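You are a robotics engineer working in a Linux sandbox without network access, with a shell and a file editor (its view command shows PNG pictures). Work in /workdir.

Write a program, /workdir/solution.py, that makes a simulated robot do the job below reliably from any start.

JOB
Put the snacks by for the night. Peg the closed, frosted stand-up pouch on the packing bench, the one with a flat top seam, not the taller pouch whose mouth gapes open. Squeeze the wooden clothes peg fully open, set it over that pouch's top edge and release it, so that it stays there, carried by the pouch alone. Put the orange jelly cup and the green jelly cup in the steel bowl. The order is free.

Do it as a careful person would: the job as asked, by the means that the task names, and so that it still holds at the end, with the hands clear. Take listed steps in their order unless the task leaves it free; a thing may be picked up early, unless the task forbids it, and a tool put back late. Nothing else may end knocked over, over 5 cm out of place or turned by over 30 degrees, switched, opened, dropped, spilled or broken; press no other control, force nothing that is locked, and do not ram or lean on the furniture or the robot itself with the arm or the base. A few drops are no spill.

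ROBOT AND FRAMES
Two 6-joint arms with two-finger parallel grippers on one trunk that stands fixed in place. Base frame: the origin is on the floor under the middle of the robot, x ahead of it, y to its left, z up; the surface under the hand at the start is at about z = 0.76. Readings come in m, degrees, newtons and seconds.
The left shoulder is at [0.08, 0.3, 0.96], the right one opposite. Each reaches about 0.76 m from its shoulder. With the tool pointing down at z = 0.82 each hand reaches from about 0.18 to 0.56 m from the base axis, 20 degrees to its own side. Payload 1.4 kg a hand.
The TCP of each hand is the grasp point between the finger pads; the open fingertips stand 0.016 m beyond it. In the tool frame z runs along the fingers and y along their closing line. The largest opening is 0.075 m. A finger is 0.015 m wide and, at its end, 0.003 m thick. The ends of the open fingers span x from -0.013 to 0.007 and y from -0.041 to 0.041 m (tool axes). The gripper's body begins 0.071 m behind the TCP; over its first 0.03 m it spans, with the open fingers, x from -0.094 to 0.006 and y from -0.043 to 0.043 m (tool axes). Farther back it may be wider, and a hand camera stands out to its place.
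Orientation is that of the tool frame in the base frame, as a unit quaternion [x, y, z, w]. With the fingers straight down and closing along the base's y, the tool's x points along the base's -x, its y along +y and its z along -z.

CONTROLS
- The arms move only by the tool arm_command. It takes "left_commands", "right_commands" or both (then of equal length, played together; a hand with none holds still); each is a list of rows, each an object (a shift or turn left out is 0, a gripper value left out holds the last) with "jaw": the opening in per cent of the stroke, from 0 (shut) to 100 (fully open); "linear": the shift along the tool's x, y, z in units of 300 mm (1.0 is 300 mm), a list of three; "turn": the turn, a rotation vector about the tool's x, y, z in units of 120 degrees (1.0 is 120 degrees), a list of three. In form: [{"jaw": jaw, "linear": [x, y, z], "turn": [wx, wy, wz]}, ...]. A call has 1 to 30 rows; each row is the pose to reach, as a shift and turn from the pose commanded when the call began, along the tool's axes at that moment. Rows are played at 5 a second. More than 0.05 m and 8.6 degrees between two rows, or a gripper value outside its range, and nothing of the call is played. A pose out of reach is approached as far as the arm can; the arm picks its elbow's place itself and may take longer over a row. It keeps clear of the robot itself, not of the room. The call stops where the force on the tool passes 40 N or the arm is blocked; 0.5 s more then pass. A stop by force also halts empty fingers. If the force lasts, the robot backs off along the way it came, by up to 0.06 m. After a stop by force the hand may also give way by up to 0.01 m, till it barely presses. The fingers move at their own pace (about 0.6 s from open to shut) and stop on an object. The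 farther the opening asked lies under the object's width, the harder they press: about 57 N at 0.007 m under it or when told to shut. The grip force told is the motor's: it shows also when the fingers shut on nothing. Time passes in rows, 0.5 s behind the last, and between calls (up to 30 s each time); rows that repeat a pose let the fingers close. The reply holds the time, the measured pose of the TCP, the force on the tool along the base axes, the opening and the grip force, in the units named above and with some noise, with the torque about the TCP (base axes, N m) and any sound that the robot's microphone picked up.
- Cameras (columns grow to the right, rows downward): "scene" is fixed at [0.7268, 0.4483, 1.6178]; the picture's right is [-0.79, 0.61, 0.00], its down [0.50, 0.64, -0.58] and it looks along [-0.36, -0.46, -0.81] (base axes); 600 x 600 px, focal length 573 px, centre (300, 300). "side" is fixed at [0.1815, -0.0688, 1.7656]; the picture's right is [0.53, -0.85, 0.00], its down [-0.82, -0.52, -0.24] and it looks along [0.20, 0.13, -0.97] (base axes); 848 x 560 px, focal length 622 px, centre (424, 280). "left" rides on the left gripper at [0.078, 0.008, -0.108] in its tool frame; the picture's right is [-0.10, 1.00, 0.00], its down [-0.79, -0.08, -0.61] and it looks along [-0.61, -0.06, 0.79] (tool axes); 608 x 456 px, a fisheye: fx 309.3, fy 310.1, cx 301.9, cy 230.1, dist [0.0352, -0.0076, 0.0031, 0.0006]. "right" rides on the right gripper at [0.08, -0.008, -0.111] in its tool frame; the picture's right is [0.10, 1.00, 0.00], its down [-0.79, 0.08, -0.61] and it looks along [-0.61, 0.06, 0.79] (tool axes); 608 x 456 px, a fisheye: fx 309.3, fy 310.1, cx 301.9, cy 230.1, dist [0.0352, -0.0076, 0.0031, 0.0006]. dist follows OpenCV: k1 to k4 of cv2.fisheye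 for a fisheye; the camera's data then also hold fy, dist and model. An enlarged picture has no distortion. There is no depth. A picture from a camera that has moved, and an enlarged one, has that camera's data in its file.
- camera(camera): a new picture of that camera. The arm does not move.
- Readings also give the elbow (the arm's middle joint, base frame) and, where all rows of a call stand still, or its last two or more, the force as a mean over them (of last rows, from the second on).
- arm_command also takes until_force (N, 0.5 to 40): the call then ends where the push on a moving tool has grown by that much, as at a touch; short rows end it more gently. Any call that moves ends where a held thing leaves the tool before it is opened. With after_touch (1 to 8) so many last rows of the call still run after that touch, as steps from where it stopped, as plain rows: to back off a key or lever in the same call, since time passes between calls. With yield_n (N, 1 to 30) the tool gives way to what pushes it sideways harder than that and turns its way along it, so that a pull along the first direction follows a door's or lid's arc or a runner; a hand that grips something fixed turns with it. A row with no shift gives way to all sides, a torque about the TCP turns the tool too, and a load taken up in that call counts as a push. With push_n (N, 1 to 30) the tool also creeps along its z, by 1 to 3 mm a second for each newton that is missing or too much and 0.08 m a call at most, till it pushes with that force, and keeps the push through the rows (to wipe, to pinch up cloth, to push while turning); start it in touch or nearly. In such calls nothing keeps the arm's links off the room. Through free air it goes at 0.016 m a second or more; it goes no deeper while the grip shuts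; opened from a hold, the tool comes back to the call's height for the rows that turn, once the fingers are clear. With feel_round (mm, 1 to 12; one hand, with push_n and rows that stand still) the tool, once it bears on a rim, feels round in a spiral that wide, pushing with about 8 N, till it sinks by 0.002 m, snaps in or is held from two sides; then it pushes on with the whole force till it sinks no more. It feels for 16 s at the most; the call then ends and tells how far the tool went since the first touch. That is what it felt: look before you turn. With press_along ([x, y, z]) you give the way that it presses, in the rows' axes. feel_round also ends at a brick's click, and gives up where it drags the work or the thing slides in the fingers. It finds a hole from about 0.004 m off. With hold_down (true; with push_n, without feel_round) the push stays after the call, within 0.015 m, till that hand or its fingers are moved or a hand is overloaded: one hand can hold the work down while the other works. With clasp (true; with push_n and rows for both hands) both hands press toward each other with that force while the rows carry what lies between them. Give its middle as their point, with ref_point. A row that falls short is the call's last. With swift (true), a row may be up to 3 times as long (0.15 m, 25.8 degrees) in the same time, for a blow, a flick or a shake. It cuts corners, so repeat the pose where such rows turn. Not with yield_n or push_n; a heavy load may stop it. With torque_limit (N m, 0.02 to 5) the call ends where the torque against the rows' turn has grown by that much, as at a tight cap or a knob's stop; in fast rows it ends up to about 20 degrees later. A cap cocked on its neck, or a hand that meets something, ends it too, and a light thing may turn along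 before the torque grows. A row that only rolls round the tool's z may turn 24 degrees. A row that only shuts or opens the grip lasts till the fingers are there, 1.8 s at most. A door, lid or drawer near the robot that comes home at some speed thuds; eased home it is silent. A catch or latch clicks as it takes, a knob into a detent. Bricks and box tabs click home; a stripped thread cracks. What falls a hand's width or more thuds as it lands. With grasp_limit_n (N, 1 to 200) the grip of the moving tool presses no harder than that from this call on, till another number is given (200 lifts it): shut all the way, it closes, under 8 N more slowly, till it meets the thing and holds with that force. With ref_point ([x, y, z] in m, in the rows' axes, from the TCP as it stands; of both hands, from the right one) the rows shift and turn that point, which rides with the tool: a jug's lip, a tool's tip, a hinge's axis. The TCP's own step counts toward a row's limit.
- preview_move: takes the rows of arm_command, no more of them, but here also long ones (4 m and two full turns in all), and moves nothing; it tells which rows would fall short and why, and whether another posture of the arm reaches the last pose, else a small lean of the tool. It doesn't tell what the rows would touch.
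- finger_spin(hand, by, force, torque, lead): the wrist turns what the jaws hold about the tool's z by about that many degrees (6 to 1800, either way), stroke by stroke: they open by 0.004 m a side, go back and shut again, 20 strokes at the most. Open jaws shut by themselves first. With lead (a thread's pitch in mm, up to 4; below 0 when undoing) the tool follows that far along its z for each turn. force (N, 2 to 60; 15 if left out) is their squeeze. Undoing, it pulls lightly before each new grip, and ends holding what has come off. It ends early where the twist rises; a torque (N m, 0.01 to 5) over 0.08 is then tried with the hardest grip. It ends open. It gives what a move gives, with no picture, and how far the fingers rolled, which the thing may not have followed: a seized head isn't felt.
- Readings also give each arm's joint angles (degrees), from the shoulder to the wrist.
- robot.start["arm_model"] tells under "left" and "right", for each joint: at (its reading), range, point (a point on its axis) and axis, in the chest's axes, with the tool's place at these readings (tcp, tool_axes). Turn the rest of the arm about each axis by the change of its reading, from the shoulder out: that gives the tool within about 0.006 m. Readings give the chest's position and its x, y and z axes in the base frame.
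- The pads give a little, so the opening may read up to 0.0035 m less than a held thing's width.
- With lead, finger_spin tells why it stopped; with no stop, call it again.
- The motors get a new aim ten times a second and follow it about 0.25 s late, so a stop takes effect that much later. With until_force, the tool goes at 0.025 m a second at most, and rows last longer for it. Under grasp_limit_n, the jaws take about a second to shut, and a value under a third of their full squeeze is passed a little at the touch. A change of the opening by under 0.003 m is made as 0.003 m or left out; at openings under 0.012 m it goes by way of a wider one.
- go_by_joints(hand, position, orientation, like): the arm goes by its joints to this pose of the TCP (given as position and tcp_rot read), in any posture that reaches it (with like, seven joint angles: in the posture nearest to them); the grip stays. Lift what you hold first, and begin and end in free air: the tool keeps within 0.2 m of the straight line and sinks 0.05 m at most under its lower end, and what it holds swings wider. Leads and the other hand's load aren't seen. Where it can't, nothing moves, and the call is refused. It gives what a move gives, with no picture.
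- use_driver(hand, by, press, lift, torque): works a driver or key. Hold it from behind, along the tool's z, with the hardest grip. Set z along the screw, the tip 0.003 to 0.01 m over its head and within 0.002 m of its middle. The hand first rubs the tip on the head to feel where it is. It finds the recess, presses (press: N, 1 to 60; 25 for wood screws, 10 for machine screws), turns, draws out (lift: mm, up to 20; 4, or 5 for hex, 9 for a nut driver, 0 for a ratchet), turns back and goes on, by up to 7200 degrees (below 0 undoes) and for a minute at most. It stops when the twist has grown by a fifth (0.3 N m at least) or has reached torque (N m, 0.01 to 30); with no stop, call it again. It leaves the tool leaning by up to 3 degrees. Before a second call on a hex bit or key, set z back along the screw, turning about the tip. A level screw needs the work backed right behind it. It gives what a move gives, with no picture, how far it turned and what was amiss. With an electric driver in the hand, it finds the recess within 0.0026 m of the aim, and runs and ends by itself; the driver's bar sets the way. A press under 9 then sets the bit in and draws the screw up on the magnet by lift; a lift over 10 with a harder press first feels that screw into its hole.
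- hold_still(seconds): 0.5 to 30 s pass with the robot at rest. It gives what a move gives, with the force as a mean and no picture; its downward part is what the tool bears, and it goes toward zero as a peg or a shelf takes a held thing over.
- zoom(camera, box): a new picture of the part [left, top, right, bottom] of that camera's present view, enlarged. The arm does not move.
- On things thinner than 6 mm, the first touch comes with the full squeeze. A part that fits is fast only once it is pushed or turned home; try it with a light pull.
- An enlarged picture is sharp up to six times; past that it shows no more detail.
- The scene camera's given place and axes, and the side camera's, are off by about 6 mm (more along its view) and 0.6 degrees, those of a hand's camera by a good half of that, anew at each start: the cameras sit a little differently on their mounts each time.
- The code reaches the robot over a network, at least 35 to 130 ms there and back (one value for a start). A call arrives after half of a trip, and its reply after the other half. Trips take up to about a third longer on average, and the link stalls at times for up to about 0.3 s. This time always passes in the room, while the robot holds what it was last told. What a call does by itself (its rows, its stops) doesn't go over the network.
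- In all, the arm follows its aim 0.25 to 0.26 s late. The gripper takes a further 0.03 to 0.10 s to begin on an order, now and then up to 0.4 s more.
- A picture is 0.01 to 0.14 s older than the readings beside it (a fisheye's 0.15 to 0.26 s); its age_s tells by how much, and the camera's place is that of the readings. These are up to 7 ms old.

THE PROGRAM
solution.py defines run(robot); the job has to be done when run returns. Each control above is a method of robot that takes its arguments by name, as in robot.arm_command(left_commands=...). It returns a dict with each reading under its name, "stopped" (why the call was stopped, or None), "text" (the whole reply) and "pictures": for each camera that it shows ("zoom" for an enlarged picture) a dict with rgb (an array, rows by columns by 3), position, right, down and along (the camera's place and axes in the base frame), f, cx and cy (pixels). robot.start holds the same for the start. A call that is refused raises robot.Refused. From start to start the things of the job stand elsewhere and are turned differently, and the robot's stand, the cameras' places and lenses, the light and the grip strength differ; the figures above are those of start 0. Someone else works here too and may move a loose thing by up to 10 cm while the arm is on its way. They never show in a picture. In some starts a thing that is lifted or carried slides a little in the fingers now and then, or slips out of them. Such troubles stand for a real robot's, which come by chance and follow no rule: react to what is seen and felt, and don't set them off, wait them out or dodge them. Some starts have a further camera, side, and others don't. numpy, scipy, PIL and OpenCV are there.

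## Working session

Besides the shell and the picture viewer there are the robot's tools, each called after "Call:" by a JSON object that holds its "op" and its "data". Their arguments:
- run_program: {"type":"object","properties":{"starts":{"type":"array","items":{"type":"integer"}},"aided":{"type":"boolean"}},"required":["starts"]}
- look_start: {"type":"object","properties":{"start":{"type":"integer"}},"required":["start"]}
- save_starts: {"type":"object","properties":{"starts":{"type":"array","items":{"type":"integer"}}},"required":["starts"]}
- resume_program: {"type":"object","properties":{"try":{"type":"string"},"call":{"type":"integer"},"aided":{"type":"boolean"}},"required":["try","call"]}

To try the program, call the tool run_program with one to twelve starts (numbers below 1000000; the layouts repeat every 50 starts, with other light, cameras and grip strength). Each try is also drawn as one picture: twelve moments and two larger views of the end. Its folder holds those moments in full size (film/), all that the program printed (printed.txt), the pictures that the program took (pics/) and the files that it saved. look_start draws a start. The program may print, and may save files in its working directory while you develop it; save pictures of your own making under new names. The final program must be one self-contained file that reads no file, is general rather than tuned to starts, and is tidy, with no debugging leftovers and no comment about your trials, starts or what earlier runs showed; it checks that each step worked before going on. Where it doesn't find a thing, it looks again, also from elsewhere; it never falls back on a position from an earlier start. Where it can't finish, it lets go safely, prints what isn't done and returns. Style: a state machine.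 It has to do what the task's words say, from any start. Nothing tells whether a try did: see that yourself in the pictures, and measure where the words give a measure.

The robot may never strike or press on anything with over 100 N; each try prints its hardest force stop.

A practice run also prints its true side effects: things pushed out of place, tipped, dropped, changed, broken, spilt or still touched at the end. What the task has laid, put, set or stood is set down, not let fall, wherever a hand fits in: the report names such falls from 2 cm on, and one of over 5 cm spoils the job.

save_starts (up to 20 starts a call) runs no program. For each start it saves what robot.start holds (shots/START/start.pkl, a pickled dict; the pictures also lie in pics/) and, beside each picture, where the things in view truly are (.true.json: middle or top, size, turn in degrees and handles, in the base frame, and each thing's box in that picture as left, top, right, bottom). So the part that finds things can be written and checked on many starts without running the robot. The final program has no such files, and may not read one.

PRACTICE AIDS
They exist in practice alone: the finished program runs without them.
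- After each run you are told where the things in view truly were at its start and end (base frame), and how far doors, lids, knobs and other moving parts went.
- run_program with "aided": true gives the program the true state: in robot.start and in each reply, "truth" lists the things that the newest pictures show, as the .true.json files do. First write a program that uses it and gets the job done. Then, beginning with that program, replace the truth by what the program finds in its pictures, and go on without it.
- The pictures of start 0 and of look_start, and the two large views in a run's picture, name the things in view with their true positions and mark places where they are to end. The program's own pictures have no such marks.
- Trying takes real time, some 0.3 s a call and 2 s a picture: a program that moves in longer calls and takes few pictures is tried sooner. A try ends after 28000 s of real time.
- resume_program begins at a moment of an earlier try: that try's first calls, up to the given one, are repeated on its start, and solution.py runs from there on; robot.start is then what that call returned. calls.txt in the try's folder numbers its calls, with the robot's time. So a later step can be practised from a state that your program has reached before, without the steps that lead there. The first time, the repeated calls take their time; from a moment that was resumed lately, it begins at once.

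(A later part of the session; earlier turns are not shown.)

```bash
cd /workdir && cat src/c_arm.py
```

```text
# ------------------------------------------------------------------ the arms

class Setback(Exception):
    """A step did not work; the job goes on from a safe state."""


class BadGrip(Setback):
    """What the hand holds has to be set down and taken anew."""


class Slide(Exception):
    """The open peg has slid between the fingers and has to be measured anew."""


UPPER_ARM, FOREARM, WRIST, CRANK, HAND = 0.264, (0.245, 0.06), 0.074, 0.044, 0.1663
LIMITS = np.array([[-148, 173], [-88, 118], [2, 175], [-88, 88], [2, 178], [-118, 118]])
PLAY = np.array([0.17, 0.52, 0.24, 0.24, 0.2, 0.3])  # how far each joint stops short of its aim
HOME = np.array([-5.0, 3, 82, 78, 90, 0])
STROKE = 0.075
CAMERA = np.array([0.08, 0, -0.11])
PADS = shift(-0.001, 0, 0.011)  # where the fingers bear on a small thing
FINGERS_DOWN = turn(Y, 180)

# Balls that cover the hand: x, y, z in the tool frame and radius. A finger's y counts from its pad.
FINGER_BALLS = 0.001 * np.array([
    (4, 2, 14, 2), (-4, 2, 14, 2), (3, 3, 4, 3.5), (-13, 3, 4, 3.5), (2, 5, -8, 5), (-23, 5, -8, 5),
    (-1, 8, -25, 8), (-22, 8, -25, 9), (-45, 8, -28, 8), (-5, 12, -45, 12), (-33, 12, -45, 13),
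    (-60, 10, -42, 11), (-85, 10, -48, 10)])
BODY_BALLS = 0.001 * np.array(
    [(x, y, -84, 21) for x in (-78, -44, -10) for y in (-25, 0, 25)]
    + [(-44, 0, z, 38) for z in (-110, -150, -190, -230)]
    + [(-85, 0, -100, 25), (25, 0, -126, 16), (55, 0, -122, 16), (87, 0, -119, 28)])


class Arm:
    """Kinematics, body model and motion of one arm."""

    def __init__(self, link, name):
        self.link, self.name, self.side = link, name, 1 if name == 'left' else -1
        self.command, self.lead = self.tool, np.zeros(6)  # lead: how far the aim is into each joint's play
        self.held = None

    @property
    def tool(self):
        readings = self.link.readings
        rotation = Rotation.from_quat(readings[f'{self.name}_tcp_rot']).as_matrix()
        return pose(readings[f'{self.name}_position'], rotation)

    @property
    def joints(self):
        return self.solve(self.tool)[0]

    @property
    def width(self):
        return self.link.readings[f'{self.name}_width']

    def frames(self, joints):
        """The frames of shoulder, elbow, wrist, knuckle and tool."""
        q, side = np.moveaxis(joints, -1, 0), self.side
        shoulder = shift(0.06, 0.3 * side, 0.96) @ turn(Z, -side * q[0]) @ shift(0.02)
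        elbow = shoulder @ turn(Y, q[1]) @ shift(z=UPPER_ARM)
        wrist = elbow @ turn(Y, q[2] - 90) @ shift(FOREARM[0], 0, FOREARM[1])
        knuckle = wrist @ turn(Y, q[3]) @ shift(WRIST)
        tool = knuckle @ turn(Z, side * (q[4] - 90)) @ turn(X, -side * q[5]) @ turn(Y, 90) @ shift(CRANK, 0, HAND)
        return shoulder, elbow, wrist, knuckle, tool

    def solve(self, tool):
        """Joint angles for tool poses, and the slack left: degrees to a limit or millimetres of reach."""
        knuckle = at(tool @ shift(-CRANK, 0, -HAND)) - [0.06, 0.3 * self.side, 0.96]
        yaw = np.degrees(np.arctan2(knuckle[..., Y], knuckle[..., X]))
        local = turn(Z, -yaw) @ tool
        pitch = np.arctan2(-local[..., Z, Z], local[..., X, Z])
        out = norm(knuckle[..., :2], axis=-1) - 0.02 - WRIST * np.cos(pitch)
        up = knuckle[..., Z] + WRIST * np.sin(pitch)
        span, fore = np.hypot(out, up), np.hypot(*FOREARM)
        bend = np.arccos(np.clip((span ** 2 - UPPER_ARM ** 2 - fore ** 2) / (2 * UPPER_ARM * fore), -1, 1))
        lift = np.degrees(np.arctan2(out, up) - np.arctan2(fore * np.sin(bend), UPPER_ARM + fore * np.cos(bend)))
        elbow = np.degrees(bend + np.arctan2(FOREARM[1], FOREARM[0]))
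        swing = np.degrees(np.arcsin(np.clip(local[..., Y, Z], -1, 1)))
        rest = turn(Z, -swing) @ turn(Y, -np.degrees(pitch)) @ local @ turn(Y, -90)
        roll = np.degrees(np.arctan2(rest[..., Z, Y], rest[..., Y, Y]))
        joints = np.stack([-self.side * yaw, lift, elbow, np.degrees(pitch) + 90 - lift - elbow,
                           90 + self.side * swing, -self.side * roll], -1)
        room = np.minimum(joints - LIMITS[:, 0], LIMITS[:, 1] - joints).min(-1)
        return joints, np.minimum(room, 1000 * (UPPER_ARM + fore - span))

    def balls(self, joints, width, load=None):
        """Middles and radii of balls that cover the hand and its load, then nine for the limbs."""
        shoulder, elbow, wrist, knuckle, tool = self.frames(joints)
        finger = FINGER_BALLS + [0, width / 2, 0, 0]
        hand = np.r_[np.stack([finger, finger * [1, -1, 1, 1]], 1).reshape(-1, 4), BODY_BALLS]
        if load is not None:
            hand = np.r_[hand, load.balls]
        limbs = [at(a) + (at(b) - at(a)) * share for a, b in ((shoulder, elbow), (elbow, wrist))
                 for share in (0.25, 0.5, 0.75, 1)] + [at(knuckle @ shift(z=0.065))]
        radii = np.r_[hand[:, 3] + 0.04 * norm(hand[:, :3], axis=1), np.full(len(limbs), 0.055)]
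        return np.concatenate([carry(tool, hand[:, :3]), np.stack(limbs, -2)], -2), radii

    def play(self, poses, jaw=None, **options):
        """Sends the poses as rows. Returns why the robot stopped, or None."""
        for begin in range(0, len(poses), 30):
            steps = [untwist(inverse(self.command) @ target) for target in poses[begin:begin + 30]]
            rows = [{'linear': list(step[:3] / 0.3), 'turn': list(step[3:] / 120)} for step in steps]
            if jaw is not None:
                rows[0]['jaw'] = jaw
            stopped = self.link.move(**{f'{self.name}_commands': rows}, **options)
            if stopped:
                self.command, self.lead = self.tool, np.zeros(6)
                return stopped
            aims = np.array([self.command, *poses[begin:begin + 30]])
            for change in np.diff(self.solve(aims)[0], axis=0):
                self.lead = np.clip(self.lead + change, -PLAY, PLAY)
            self.command = aims[-1]
        return None

    def follow(self, stations, pace=1.0, **options):
        """Goes through the joint positions, easing in and out. Returns why it stopped, or None."""
        path = through([self.solve(self.command)[0], *stations], 40)
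        tools = self.frames(path)[-1]
        steps = np.array([untwist(step) for step in inverse(tools[:-1]) @ tools[1:]])
        rows = np.maximum(norm(steps[:, :3], axis=1) / 0.03, norm(steps[:, 3:], axis=1) / 5.2) / pace
        clock = np.r_[0, np.cumsum(rows + 1e-9)]
        count = int(clock[-1]) + 1
        times = clock[-1] * (1 - np.cos(np.pi * np.r_[1:count + 1, count] / count)) / 2
        joints = np.stack([np.interp(times, clock, angle) for angle in path.T], -1)
        return self.play(self.frames(joints)[-1], **options)

    def advance(self, changes, pace=0.5, **options):
        """Turns the joints by a series of changes, aiming farther by the play of those that reverse."""
        aims, lead = [self.solve(self.command)[0]], self.lead
        for change in changes:
            slack = np.where(abs(change) > 0.005, np.sign(change) * PLAY - lead, 0)
            aims += [aims[-1] + slack, aims[-1] + slack + change]
            lead = lead + slack
        return self.follow(aims[1:], pace, **options)

    def line(self, goal, pace=0.5, **options):
        """Goes straight to a pose."""
        start = self.tool
        step = untwist(inverse(start) @ goal)
        count = int(norm(step[:3]) / 0.015) + 1
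        path, slack = self.solve(np.array([start @ twist(step * k / count) for k in range(count + 1)]))
        if slack[-1] < 0:
            raise Setback(f'the {self.name} arm cannot reach')
        return self.advance(np.diff(path, axis=0) * (np.ptp(path, axis=0) > 0.07), pace, **options)

    def stroke(self, point, change):
        """Lifts a point of the tool and brings it down again, shifted by a change.

        Only three joints do this and always arrive from the same side, so that friction spoils it least.
        """
        aim, movers = self.solve(self.command)[0], np.eye(6)[[0, 2, 3]]
        spots = at(self.frames(np.r_[[aim], aim + 0.1 * movers])[-1] @ point)
        turns = 0.1 * inverse(spots[1:] - spots[0]) @ movers
        goal, up = aim + change @ turns, 0.014 * turns[Z]
        stations = [aim, aim + up, goal + up + 0.8 * movers[0], goal + up, goal + up / 2, goal]
        return self.play(self.frames(through(stations, 5)[1:])[-1])

    def place(self, goal, within=0.0025, pace=0.5):
        """Goes straight to a pose and corrects until the readings agree."""
        for _ in range(5):
            error = untwist(inverse(self.tool) @ goal)
            if norm(error[:3]) < within and norm(error[3:]) < 1.5:
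                return
            stopped = self.line(goal, pace)
            if stopped:
                raise Setback(f'the {self.name} arm stopped: {stopped}')

    def grip(self, width, force=200):
        self.play([self.command] * 3, 100 * width / STROKE, grasp_limit_n=force)
        return self.width


def through(stations, count):
    """Evenly spaced joint positions along a chain of stations."""
    legs = [np.linspace(a, b, count, endpoint=False) for a, b in zip(stations, stations[1:])]
    return np.concatenate([*legs, stations[-1:]])


class Link:
    """The robot's latest readings, and its cameras with their corrections."""

    def __init__(self, robot):
        self.robot, self.readings = robot, robot.start
        self.arms = {name: Arm(self, name) for name in ('left', 'right')}
        pictures = robot.start['pictures']
        self.fixed = [name for name in ('side', 'scene') if name in pictures]
        self.gains = {name: white_balance(picture) for name, picture in pictures.items()}
        self.lenses = {name: Lens(picture) for name, picture in pictures.items()}
        self.mounts = {name: inverse(arm.tool) @ self.lenses[name].frame for name, arm in self.arms.items()}
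        self.offsets = {name: np.zeros(3) for name in pictures}  # of a hand's camera: in the tool frame

    def move(self, **arguments):
        self.readings = self.robot.arm_command(**arguments)
        return self.readings['stopped']

    def correct(self, camera, frame):
        axes = self.arms[camera].tool[:3, :3] if camera in self.arms else np.eye(3)
        return pose(axes @ self.offsets[camera]) @ frame

    def lens(self, camera):
        lens = Lens(self.lenses[camera].data)
        if camera in self.arms:
            lens.frame = self.arms[camera].tool @ self.mounts[camera]
        lens.frame = self.correct(camera, lens.frame)
        return lens

    def look(self, camera, point=None, radius=None):
        """A new picture: the whole view, or enlarged around a point."""
        if point is None:
            picture = self.robot.camera(camera=camera)['pictures'][camera]
        else:
            lens = self.lens(camera)
            half = np.clip(radius * lens.scale(point), 20, lens.size.min() / 2)
            middle = np.clip(lens.project(point), half, lens.size - half)
            box = [int(edge) for edge in (*(middle - half), *(middle + half))]
            picture = self.robot.zoom(camera=camera, box=box)['pictures']['zoom']
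        view = View(picture, self.gains[camera])
        view.frame = self.correct(camera, view.frame)
        return view
```

```bash
cd /workdir && cat src/d_plan.py
```

```text
# ------------------------------------------------------------------ planning

BOXES = {  # boxes that cover each thing: frame and half size
    'peg': [(shift(), PEG_HALF)],
    'pouch': [(SEAM @ shift(z=-0.08), (0.076, 0.013, 0.08)), (SEAM @ shift(z=-0.098), (0.074, 0.034, 0.062))],
    'sealer': [(shift(), SEALER_HALF + 0.015), (SEALER_LEVER, (0.18, 0.04, 0.035))],
    **dict.fromkeys(CUPS, [(shift(z=0.011), (0.018, 0.018, 0.012))]),
}
SHELF = shift(0.02, 0, 0.8), (0.11, 0.4, 0.16)  # carries the arms
OPENING = {'peg': 0.028, **dict.fromkeys(CUPS, 0.052)}
RELEASE = {'peg': 0.021, **dict.fromkeys(CUPS, 0.044)}
SLANT = 60  # between the fingers and the peg that they have pinched on the bench
TIPPED = 56  # the peg, rolled that far onto an edge, falls on its side
TAIL_GRIP = shift(0.016, 0, 0.023) @ turn(Y, SLANT - 90) @ turn(X, -90)  # its pose in that hand
BITE = 0.0029  # how far the peg's mouth goes over the seam: only the very edge is stiff enough to carry it


def between_pads(grip):
    """The nearest pose in the tool frame in which two of the peg's faces lie flat on the pads."""
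    across = abs(grip[Y, :3]).argmax()
    grip = grip @ turn(X, 180 * (grip[Y, across] < 0))
    turned = Rotation.from_rotvec(np.cross(grip[:3, across], [0, 1, 0])).as_matrix()
    return pose(at(grip) * [1, 0, 1], turned @ grip[:3, :3])


def on_its_side(peg):
    """Whether the peg lies so that a hand can pinch its tails from above."""
    return abs(peg[Z, Y]) > 0.7


def box_distance(frame, half, points):
    beyond = abs(carry(inverse(frame), points)) - half
    return norm(np.maximum(beyond, 0), axis=-1) + np.minimum(beyond.max(-1), 0)


def ball_distance(points, middles, radii):
    squares = (points ** 2).sum(-1)[..., None] - 2 * points @ middles.T + (middles ** 2).sum(-1)
    return (np.sqrt(np.maximum(squares, 0)) - radii).min(-1)


def distance_to(name, frame, points):
    if name != 'bowl':
        return np.min([box_distance(frame @ part, half, points) for part, half in BOXES[name]], 0)
    local = points - at(frame)
    out, up = norm(local[..., :2], axis=-1), local[..., Z]
    wall = abs(np.minimum(BOWL_SPHERE - np.hypot(out, up + 0.003), up + BOWL_DEPTH))
    return np.minimum(np.hypot(out - 0.097, up) - 0.003, np.where(up < 0, wall, 1))


class Held:
    """A thing in a hand, with its pose in the tool frame."""

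    def __init__(self, name, grip):
        self.name, self.grip = name, grip
        self.by_tails = name == 'peg' and abs(grip[Y, Z]) > 0.7 and at(inverse(grip) @ PADS)[X] < -0.008
        if name == 'peg':
            middles, radius = grid(np.linspace(-0.03, 0.03, 5), [0], [0]).T, 0.006
        else:
            middles, radius = np.r_[circle(0.015, 0.003, 8), [[0, 0, 0.017]]], 0.005
        self.balls = np.c_[carry(grip, middles), np.full(len(middles), radius)]


class Planner:
    """Knows where the things stand, and picks poses and routes that keep clear of them.

    A merit is zero at best, and -inf where nothing is fit.
    """

    def __init__(self, arms):
        self.arms = arms
        self.places = {}
        self.random = np.random.default_rng(0)
        self.map_frame, self.bare = shift(0.5, 0, BENCH), np.zeros((201, 201), np.uint8)

    def other(self, arm):
        return next(other for other in self.arms.values() if other is not arm)

    def map_bench(self, view):
        self.bare |= view.flatten(view.colour('bench'), self.map_frame, 0.5, 0.005) > 0.5

    def bare_around(self, points):
        """How far the bench is bare around points on it."""
        reach = cv2.distanceTransform(cv2.morphologyEx(self.bare, cv2.MORPH_CLOSE, disc(3)), cv2.DIST_L2, 5)
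        cells = (points - at(self.map_frame))[..., 1::-1] / 0.005 + 100
        return 0.005 * map_coordinates(reach, np.moveaxis(cells, -1, 0), order=1)

    def on_sealer(self, view, place):
        """Whether what a camera shows at a place is in fact a part of the sealer."""
        sight = np.linspace(at(place), at(view.frame), 100)
        return 'sealer' in self.places and box_distance(self.places['sealer'], SEALER_HALF, sight).min() < 0

    def in_bowl(self, name):
        return name in CUPS and {name, 'bowl'} <= set(self.places) and apart(self.places[name], self.places['bowl']) < 0.066

    def room(self, points, skip=()):
        """The distance from points to the nearest thing."""
        gaps = [distance_to(name, frame, points) for name, frame in self.places.items() if name not in skip]
        return np.min([np.ones(points.shape[:-1]), *gaps], 0)

    def gaps(self, arm, joints, width, skip=()):
        """The gap from each of the arm's balls to anything.

        Skipping the bench spares only fingers and load; skipping the other arm counts on its going home.
        """
        middles, radii = arm.balls(joints, width, None if 'load' in skip else arm.held)
        gaps = np.minimum(self.room(middles, skip),
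                          middles[..., Z] - BENCH + 0.025 * ('bench' in skip) * (radii < 0.018))
        gaps[..., :-9] = np.minimum(gaps[..., :-9], box_distance(*SHELF, middles[..., :-9, :]))
        other = self.other(arm)
        others = other.balls(HOME if 'arm' in skip else other.joints, other.width, other.held)
        return np.minimum(gaps, ball_distance(middles, *others) - 0.015) - radii

    def clearance(self, *conditions):
        return self.gaps(*conditions).min(-1)

    def rate(self, arm, ways, width, skip=(), need=0.006, want=0.03):
        """The merits of ways (candidate, step, pose), by the arm's slack and clearance."""
        joints, slack = arm.solve(ways)
        gaps = self.gaps(arm, joints, width, skip).min(1, initial=1)
        slack, gap, limbs = slack.min(1), gaps.min(1, initial=1), gaps[:, -9:].min(1, initial=1)
        merit = 400 * np.minimum(gap, 0) + sum(weight * np.minimum(share - 1, 0) for weight, share
                                               in ((2, gap / want), (3, limbs / 0.04), (1.5, slack / 18)))
        return np.where((gap > need) & (slack > 3), merit, -np.inf)

    def best(self, arm, ways, cost, options, *conditions):
        """The best merit among ways that have a cost, and the option that belongs to it."""
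        fit = np.flatnonzero(arm.solve(ways)[1].min(1, initial=99) > 3)
        fit, found = fit[np.argsort(cost[fit])], (-np.inf, None)
        for some in np.array_split(fit, len(fit) // 100 + 1):
            if not len(some) or -cost[some[0]] < found[0]:
                break
            merit = self.rate(arm, ways[some], *conditions) - cost[some]
            if merit.max() > found[0]:
                found = merit.max(), options[some[merit.argmax()]]
        return found

    def route(self, arm, goal):
        """The shortest of a few chains of joint positions to the goal that soon gains a good clearance."""
        start = arm.joints
        ends = np.array([start, goal])[:, None]
        end_gaps, end_balls = self.gaps(arm, ends, arm.width), arm.balls(ends, arm.width, arm.held)[0]
        lifts = np.array([(0, -a, -b, 0, 0, 0) for a, b in ((0, 0), (8, 0), (8, 8), (20, 0), (15, 15), (32, 10))])
        chains = [[start, start + a, *middle, goal + b, goal] for middle in ([], [HOME]) for a in lifts for b in lifts]
        chains.sort(key=lambda chain: norm(np.diff(chain, axis=0) * [1, 1, 1, 0.5, 0.5, 0.3], axis=1).sum())
        detours = self.random.uniform(-1, 1, (200, 2, 6)) * [15, 12, 12, 20, 15, 15] + [0, -12, -5, 0, 0, 0]
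        most, best = -np.inf, None
        for chain in chains + [[start, start + a, *middle, goal + b, goal] for a, b in detours for middle in ([], [HOME])]:
            path = through(chain, 15)
            gaps = self.gaps(arm, path, arm.width)
            gone = norm(arm.balls(path, arm.width, arm.held)[0] - end_balls, axis=-1)
            spare = (gaps - np.minimum((end_gaps + 0.25 * gone).min(0), 0.04)).min() + 0.004
            clear = (gaps > np.minimum(end_gaps.min(0) - 0.004, 0.012)).all()
            if clear and spare > most and arm.solve(arm.frames(path)[-1])[1].min() > 0:
                most, best = spare, chain[1:]
            if most > 0 or best is not None and chain is chains[-1]:
                break
        if best is None:
            raise Setback(f'no clear way for the {arm.name} arm')
        return best

    def vantage(self, arm, point, cost, distances=(0.26, 0.32), skip=()):
        """A pose well clear of everything from which the hand's camera sees a point."""
        yaw, tilt, roll, aim, away = grid(range(-135, 136, 15), range(0, 61, 10), range(-90, 91, 30), (8, 20), distances)
        sights = pose(point) @ turn(Z, yaw) @ FINGERS_DOWN @ turn(Y, -tilt) @ turn(Z, roll)
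        tools = sights @ shift(z=-away) @ turn(Y, aim) @ pose(-CAMERA)
        rays = carry(sights, grid([0], [0], -np.linspace(0.02, 0.25, 12)).T)
        cost = (cost(-sights[:, :3, Z]) + 3 * (self.room(rays, skip).min(1) < 0.025)
                + norm(arm.solve(tools)[0] - arm.joints, axis=1) / 200)
        return self.best(arm, tools[:, None], cost, tools, arm.width, (), 0.035, 0.07)

    def grasp(self, arm, name, place, by_tails=False, facing=0):
        """The tool's pose on a cup, on the upper half of the peg or, if that lies on its side, on its tails."""
        foot, rest = footprint(name, place)
        if by_tails:
            yaw, tilt, roll = grid([180], (SLANT - 90, SLANT - 85), (-7, 0, 7))
            foot, height, cost = foot @ shift(-0.0205), 0.0015, (tilt + 90 - SLANT) / 3 + abs(roll) / 5
        elif name == 'peg':
            yaw, tilt, roll = grid([facing], range(-10, 31, 5), (-14, -7, 0, 7, 14))
            cost = (tilt / 15 - 0.6) ** 2 + abs(roll) / 10
            foot, height = (foot @ shift(0.02), 0.0015) if on_its_side(place) else (foot @ shift(0.008), 0.007)
        else:
            lying = abs(rest[Z, Z]) < 0.9
            yaw, tilt, roll = grid(range(0, 360, 180 if lying else 10), range(-20, 41, 10), [0])
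            cost, height = abs(tilt - 20) / 60, 0.005
        axes = turn(Z, yaw) @ FINGERS_DOWN @ turn(X, roll) @ turn(Y, -tilt)
        corners = [(x, y, z) for x, z in ((0.006, 0), (-0.005, 0), (-0.024, -0.02)) for y in (-0.008, 0.008)]
        tips = shift(z=height - carry(axes, corners)[..., Z].min(1)) @ axes @ shift(z=-0.016)
        pads = at(tips @ PADS) * [1, 1, 0]
        tools = foot @ pose(-pads) @ tips
        ways = tools[:, None] @ shift(z=-np.array([0, 0.025, 0.05]))
        stretch = max(apart(foot, arm.frames(HOME)[0]) - 0.47, 0)
        cost = cost + abs(arm.solve(tools)[0][:, 5]) / 300 + stretch / 0.07
        return self.best(arm, ways, cost, tools, OPENING[name], (name, 'bench', 'arm', 'load'), -0.008)

    def into_bowl(self, arm, grip):
        """The tool's pose for letting go of a cup low inside the bowl, and the way out from there."""
        middle, half = np.array([(-0.03, 0, 0, 40, 0, 0), (0.045, 0.04, 30, 30, 115, 1)])
        found = -np.inf, None
        for spread, count in ((1, 20000), (0.3, 4000), (0.3, 4000), (0.1, 2000)):
            draws = middle + spread * half * self.random.uniform(-1, 1, (count, 6))
            ways, cost = self.bowl_ways(arm, grip, *draws.T)
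            merit, k = self.best(arm, ways, cost, range(count), RELEASE[arm.held.name], ('bench', 'load', 'arm', *CUPS), -0.02, 0.015)
            if merit > found[0]:
                found, middle = (merit, ways[k]), draws[k]
        return found

    def bowl_ways(self, arm, grip, out, aside, yaw, tilt, roll, spare):
        """Ways out of the bowl for a cup held just above its wall, and their costs."""
        bowl = self.places['bowl']
        outward = at(bowl) - at(arm.frames(HOME)[0])
        facing = pose(at(bowl)) @ turn(Z, np.degrees(np.arctan2(outward[Y], outward[X])))
        cups = turn(Z, yaw) @ FINGERS_DOWN @ turn(Y, -tilt) @ turn(Z, roll) @ grip
        cups = shift(out, aside) @ pose(-carry(cups, [(0, 0, 0.008)])[:, 0]) @ cups
        points = carry(cups, np.concatenate([piece[::3] for piece in CUP]))
        wall = -0.003 - np.sqrt(np.maximum(BOWL_SPHERE ** 2 - (points[..., :2] ** 2).sum(-1), 0))
        fall = 0.07 * spare ** 4
        height = (np.maximum(wall, -BOWL_DEPTH) - points[..., Z]).max(1) + 0.005 + fall
        cups = facing @ shift(z=height) @ cups
        ups, backs = np.array([(0, 0.02, 0.05, 0.09), (0, 0, 0.01, 0.025)])
        ways = shift(z=ups) @ (cups @ inverse(grip))[:, None] @ shift(z=-backs)
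        others = [self.places[name] for name in CUPS if self.in_bowl(name)]
        if others:
            crowding = np.maximum(0.046 - apart(cups, others[0]), 0) / 0.007
        else:
            crowding = np.maximum(0.5 - abs(aside) / 0.04, 0)
        return ways, (height + BOWL_DEPTH + fall) / 0.015 + (1 - cups[:, Z, Z]) + crowding

    def onto_bench(self, arm, name, grip, usefulness):
        """The tool's pose for setting a thing on bare bench, where it is of the most use.

        A peg that is held by its sides is set on an edge, so that it tips over.
        """
        x, y, yaw, tilt = self.random.uniform((0.28, -0.3, -180, -25), (0.52, 0.3, 180, 40), (30000, 4)).T
        if name == 'peg' and abs(grip[Y, Y]) > 0.7:
            loads = turn(Z, yaw) @ turn(X, np.sign(tilt) * TIPPED) @ turn(X, 180 * (grip[Z, Z] > 0))
        else:
            loads = turn(Z, yaw) @ FINGERS_DOWN @ turn(Y, -tilt) @ pose(-at(grip)) @ grip
        shape = np.concatenate(peg_slats() if name == 'peg' else [piece[::3] for piece in CUP])
        height = -carry(loads, shape)[..., Z].min(1)
        loads = shift(x, y, BENCH + height) @ loads
        free = np.minimum(self.bare_around(at(loads)), self.room(at(loads), (name,)) - 0.01)
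        cost = np.hypot(x - 0.38, y) / 0.3 + height / 0.004 - np.minimum(free, 0.08) / 0.03
        some = np.flatnonzero(free > 0.04)
        some = some[arm.solve(loads[some] @ inverse(grip))[1] > 3]
        some = some[np.argsort(cost[some])[:1500]]
        ways = shift(z=np.array([0, 0.05])) @ (loads[some] @ inverse(grip))[:, None]
        merit = self.rate(arm, ways, RELEASE[name], (name, 'bench', 'arm'), 0.002) - cost[some]
        rated = [(merit[k] + max(usefulness(loads[some[k]]), -20), ways[k, 0]) for k in np.argsort(-merit)[:600:6]]
        return max(rated, key=first, default=(-np.inf, None))

    def onto_pouch(self, arm, grip):
        """The pose of the peg's mouth on the top edge, in the seam's frame, with the rolls in the camera's view."""
        flip, along, skew, tip, lean = grid((0, 180), np.linspace(0.005, 0.045, 5), (-3, 0, 3),
                                            range(-12, 13, 3), range(-8, 9, 4))
        seats = turn(Z, flip) @ shift(-along) @ turn(Z, 90 + skew) @ turn(Y, 90 + tip) @ turn(Z, lean)
        tools = self.places['pouch'] @ SEAM @ seats @ inverse(grip @ MOUTH)
        ways = np.stack([shift(z=-BITE) @ tools, shift(z=0.02) @ tools, shift(z=0.01) @ tools @ shift(z=-0.05)], 1)
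        ends = carry(inverse(shift(z=0.01) @ tools) @ self.places['pouch'], ROLL_ENDS) - CAMERA
        unseen = np.mean(ends[..., X] > 0.05 * ends[..., Z], -1)
        cost = along / 0.08 + abs(skew) / 4 + abs(tip) / 10 + (tip / 10) ** 2 + abs(lean) / 6 + 4 * unseen
        return self.best(arm, ways, cost, seats, 0.045, ('peg', 'arm', 'load'), 0.002, 0.02)
```

```bash
cd /workdir && sed -n 1,300p src/e_job.py
```

```text
# ------------------------------------------------------------------ the job

TASKS = {'green': 'the green jelly cup in the bowl', 'orange': 'the orange jelly cup in the bowl',
         'peg': 'the peg on the closed pouch'}  # the peg comes last, so that nothing brushes it off
MOST_STEPS = 70  # states passed for one task
PRECISION = {'peg': 0.0014, **dict.fromkeys(CUPS, 0.002)}
GRIP_FORCE = {'peg': 200, **dict.fromkeys(CUPS, 18)}
GRIP_WIDTH = {'peg': (0.003, 0.0145), **dict.fromkeys(CUPS, (0.012, 0.042))}
TAILS_SHUT = 0.012  # the width over the peg's tails with nothing in its mouth
TAILS_OPEN = 0.0093  # the most that the same may be when it is fully open
TAILS_TAPER = 0.21
SHUT_FORCE = 3  # too little to open the peg
DAB_STEP = 0.0015
JAW, ASIDE = 0.0038, 0.006  # from the middle of the open peg's mouth to a jaw, and to where that lands well
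LOOKOUTS = ((0.4, 0.0), (0.4, 0.25), (0.4, -0.25), (0.58, 0.15), (0.58, -0.15))


def need(found, trouble):
    """The option that a planner has found, if it is fit."""
    merit, option = found
    if not np.isfinite(merit):
        raise Setback(trouble)
    return option


def aside(mouth):
    """Where across the seam the mouth has to be for its higher jaw to land on the top edge."""
    return np.copysign(ASIDE, -mouth[Y, X] + 0.03)


class Job:
    """A state machine: each state is a method that returns the next state."""

    def __init__(self, robot):
        self.robot, self.link = robot, Link(robot)
        self.arms = self.link.arms
        self.plan = Planner(self.arms)
        self.places = self.plan.places
        self.todo, self.given_up = list(TASKS), []
        self.steps, self.setbacks, self.trouble = 0, 0, None
        self.task = self.todo[0]
        self.arm = None  # the arm at work
        self.taker = None  # the arm that will set the peg
        self.pinch = None  # the width over the open peg's tails in that hand
        self.pouch = None  # the pouch's pose as that hand's camera sees it
        self.seat = None  # the pose that the peg's mouth is to have, in the seam's frame
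        self.edge = None  # the height of the top edge as the arm feels it
        self.overrun = None  # how far below that the last dab was aimed
        self.nudged = np.zeros(3)  # how far the places are shifted from where the fixed cameras show them
        self.sightings = 0  # how often these were compared with a hand's camera

    def run(self):
        state = self.prepare
        while state is not None and self.steps < MOST_STEPS + 4:
            self.steps += 1
            try:
                state = state() if self.steps < MOST_STEPS else self.give_up()
            except Slide:
                state = self.hover
            except (Setback, self.robot.Refused) as trouble:
                print(f'{state.__name__}: {trouble}')
                self.trouble, state = trouble, self.recover
        undone = [TASKS[name] for name in self.given_up + self.todo]
        print('Not done: ' + '; '.join(undone) if undone else 'All done.')

    def next_task(self):
        self.todo.pop(0)
        self.steps = self.setbacks = 0
        return self.choose

    # ---------------------------------------------------------- states

    def prepare(self):
        """Corrects the cameras, notes the sealer and takes the arms out of the view."""
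        views = {name: View(picture, self.link.gains[name]) for name, picture in self.robot.start['pictures'].items()}
        sealer = find_sealer(views.values())
        if sealer is not None:
            self.places['sealer'] = sealer
        for arm in self.arms.values():
            self.calibrate(arm)
            arm.follow([HOME])
        bowls = [self.locate('bowl', name, views[name]) for name in self.link.fixed]
        if len(bowls) == 2 and all(bowl is not None for bowl in bowls):
            self.link.offsets[self.link.fixed[1]][:2] = (at(bowls[0]) - at(bowls[1]))[:2]
        self.plan.map_bench(views[self.link.fixed[0]])
        return self.choose

    def choose(self):
        """Looks over the bench and picks what to do next."""
        if not self.todo:
            return None
        self.task = self.todo[0]
        self.survey()
        for name in ('pouch', 'bowl', self.task):
            if name not in self.places and name not in self.loads():
                self.search(name)
        if self.plan.in_bowl(self.task):
            return self.next_task()
        return self.deliver if self.loads() else self.inspect

    def inspect(self):
        """Looks at the thing from a safe distance; at the peg from its side, to tell tails from mouth."""
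        name, place = self.task, self.places[self.task]
        across = footprint(name, place)[0][:3, Y]

        def cost(toward_camera):
            return 8 * abs(abs(toward_camera @ across) - 0.72) if name == 'peg' else 1 - toward_camera[:, Z]

        if name == 'peg':
            self.choose_taker()
        options, favourite = [], self.taker if name == 'peg' else self.choose_grasp()[0]
        for arm in self.arms.values():
            merit, tool = self.plan.vantage(arm, at(place), cost, skip=(name,))
            options.append((merit + 2 * (arm is favourite), (arm, tool)))
        self.arm, tool = need(max(options, key=first), f'no place to look at the {name} from')
        self.travel(self.arm, tool)
        self.survey()
        place = self.locate(name, self.arm.name, self.link.look(self.arm.name), at(self.places[name]), 0.12)
        if place is None:
            del self.places[name]
            raise Setback(f'the {name} is not where it was')
        self.anchor(name, place)
        if self.nudged.any():
            self.trim_cameras()
        if name == 'peg':
            self.note(name, orient_peg(self.link.look(self.arm.name, at(place), 0.05), place))
        return self.take

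    def take(self):
        """Goes down onto the thing under the eye of the hand's camera."""
        name = self.task
        arm, tool = self.choose_grasp()
        if tool is None:
            raise Setback(f'no hand can get at the {name}')
        self.arm, grip = arm, inverse(tool) @ self.places[name]
        self.go_home(self.plan.other(arm))
        arm.grip(OPENING[name])
        self.travel(arm, tool @ shift(z=-0.05))
        for step, back in enumerate((0.05, 0.02, *[0] * 8)):
            seen = self.track(arm, name, 0.02 + 0.8 * back)
            goal = pose(at(seen @ inverse(grip)), (self.places[name] @ inverse(grip))[:3, :3])
            if self.plan.clearance(arm, arm.solve(goal)[0], arm.width, (name, 'bench')) < -0.012:
                raise Setback(f'there is no room to take the {name}')
            if back:
                arm.place(goal @ shift(z=-back), 0.25 * back - 0.002)
            elif norm(at(inverse(arm.tool) @ goal) * [1, 0.5, 1]) < PRECISION[name] * (0.7 + step / 5):
                break
            else:
                arm.line(goal, 0.3)
        else:
            raise Setback(f'the fingers do not get to the {name}')
        grip = inverse(arm.tool) @ seen
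        grip[Y, 3] = 0
        arm.held = Held(name, between_pads(grip) if name == 'peg' else grip)
        del self.places[name]
        return self.lift

    def lift(self):
        """Grips the thing and lifts it. A peg pinched by its tails is tried once, then carried shut."""
        arm = self.arm
        arm.grip(0, GRIP_FORCE[self.task])
        self.feel_load(arm)
        if arm.held.by_tails:
            self.pinch = self.squeeze_fully(arm)
            arm.grip(0, SHUT_FORCE)
        arm.line(shift(z=0.03) @ arm.tool @ shift(z=-0.015))
        self.feel_load(arm)
        return self.deliver

    def deliver(self):
        """Decides where the thing in the hand goes."""
        arm = self.arm
        if self.task == 'peg':
            return self.approach if arm.held.by_tails else self.relay
        if arm is self.bowl_arm() or self.plan.into_bowl(arm, arm.held.grip)[0] > -2.5:
            return self.put_in_bowl
        return self.relay

    def relay(self):
        """Sets the thing down where the other hand gets at it."""
        self.set_down(self.arm)
        self.go_home(self.arm)
        return self.choose

    def put_in_bowl(self):
        """Lowers the cup into the bowl and lets go; the next look tells whether it is there."""
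        arm = self.arm
        way = need(self.plan.into_bowl(arm, arm.held.grip), 'the bowl is out of reach')
        self.travel(arm, way[-1])
        self.feel_load(arm)
        bowl, quality = fit_bowl(self.link.look(arm.name), self.places['bowl'], (0.012, 0.012, 0.008, 3, 3, 1))
        if quality < 0.4 or apart(bowl, self.places['bowl']) > 0.03:
            raise Setback('the bowl is not where it was')
        self.anchor('bowl', bowl)
        way = need(self.plan.into_bowl(arm, arm.held.grip), 'the bowl is out of reach')
        self.travel(arm, way[-1])
        for tool in way[-2:0:-1]:
            arm.place(tool, 0.004)
            self.feel_load(arm)
        arm.line(way[0], 0.3)
        self.release(arm)
        for tool in way[1:]:
            arm.line(tool)
        self.go_home(arm)
        return self.choose

    def approach(self):
        """Carries the peg, mouth down, to a place above the pouch."""
        arm = self.arm
        self.nudge(-self.nudged)
        self.pouch = self.places['pouch']
        merit, self.seat = self.plan.onto_pouch(arm, arm.held.grip)
        if not np.isfinite(merit):
            raise BadGrip('the top of the pouch is out of reach')
        tool = self.pouch @ SEAM @ self.seat @ inverse(arm.held.grip @ MOUTH)
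        self.travel(arm, shift(z=0.01) @ tool @ shift(z=-0.05))
        return self.hover

    def hover(self):
        """Squeezes the peg fully open and brings one of its jaws just above the pouch's top edge."""
        arm = self.arm
        self.squeeze_fully(arm)
        for height, reach in ((0.018, 0.03), (0.012, 0.005), (0.012, 0.005)):
            self.see_load(arm)
            mouth = self.see_mouth(arm, reach)
            goal = shift(0, aside(self.seat), height) @ self.seat
            arm.place(self.pouch @ SEAM @ goal @ inverse(self.pouch @ SEAM @ mouth) @ arm.tool, pace=0.3)
        return self.feel_edge

    def feel_edge(self):
        """Dabs lower and lower until that jaw lands on the top edge at the same height again and again."""
        mouth, aim = self.see_mouth(self.arm), aside(self.seat)
        across, above = at(mouth)[1:]
        drop, heights = above - 0.004, []
        while above > -0.009 and len(heights) < 20:
            seen, above, height = self.dab(aim - across, drop)
            across, drop, heights = (aim + seen) / 2, DAB_STEP, sorted([*heights, height])
            for level in (heights[:4], heights[1:5]):
                if len(level) == 4 and np.ptp(level) < 0.0008 and level[0] < heights[0] + 0.0012 and above < 0.006:
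                    self.edge = np.median(level) + JAW * abs(mouth[Y, X])
                    self.overrun = DAB_STEP * (np.sum(heights < level[0] + 0.0012) - 0.5)
                    return self.straddle
        raise BadGrip("the pouch's top edge is not to be felt")

    def straddle(self):
        """Dabs until the mouth rests just deep enough over the seam; each dab tells more of where that is."""
        spots = np.linspace(-0.005, 0.005, 101)
        odds = np.exp(-(spots / 0.0025) ** 2)
        mouth = self.see_mouth(self.arm)
        across, drop, misses = at(mouth)[Y], BITE - min(self.overrun, 0.008), 0
        for _ in range(30):
            aim = spots[odds.argmax()]
            seen, _, height = self.dab(aim - across, drop)
            across, depth = (aim + seen) / 2, self.edge - height
            if abs(depth - BITE) < 0.0008:
                return self.let_go
            near = np.exp(-((spots - seen) / 0.0012) ** 2)
            if depth > 0.0007 + JAW * abs(mouth[Y, X]):
                odds, drop, misses = odds * (1 + 9 * near), 0.6 * (BITE - depth), 0
            else:
                odds, drop, misses = odds * (1 - 0.7 * near), 0.0007 * (misses < 4), misses + 1
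        raise BadGrip('the peg does not go over the seam')

    def let_go(self):
        """Eases the squeeze until the peg's spring bears on the seam, then opens the fingers."""
        arm = self.arm
        empty = (2 * TAILS_SHUT + arm.width) / 3
        for force in (28, 14, 6):
            if arm.grip(0, force) > empty:
                arm.grip(0)
                raise BadGrip("the seam is not between the peg's jaws")
        self.places['peg'] = arm.tool @ arm.held.grip
        self.release(arm)
        arm.grip(0.045)
        self.back_off(arm, (0.03, 0), (0.02, 0.03))
        return self.check_peg

    def check_peg(self):
        """Waits a little and looks whether the pouch carries the peg."""
        arm, peg = self.arm, self.places['peg']
        self.robot.hold_still(seconds=4)
        cover = peg_cover(self.link.look(arm.name, at(peg), 0.07), peg, 0.012)
        self.back_off(arm, (0.02, 0.04), (0, 0.04), (0.03, 0))
        self.go_home(arm)
        if cover < 0.85:
            del self.places['peg']
            raise Setback('the peg has not stayed on the pouch')
        return self.next_task()

    def recover(self):
        """Frees the arms after a setback; mostly keeps a well held thing for another go."""
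        self.setbacks += 1
        self.free_arms(keep=self.setbacks % 4 and not isinstance(self.trouble, BadGrip))
        return self.choose

    def give_up(self):
        """Sets down what is held and leaves the task undone."""
        self.free_arms(keep=False)
        self.given_up.append(self.task)
        return self.next_task()
```

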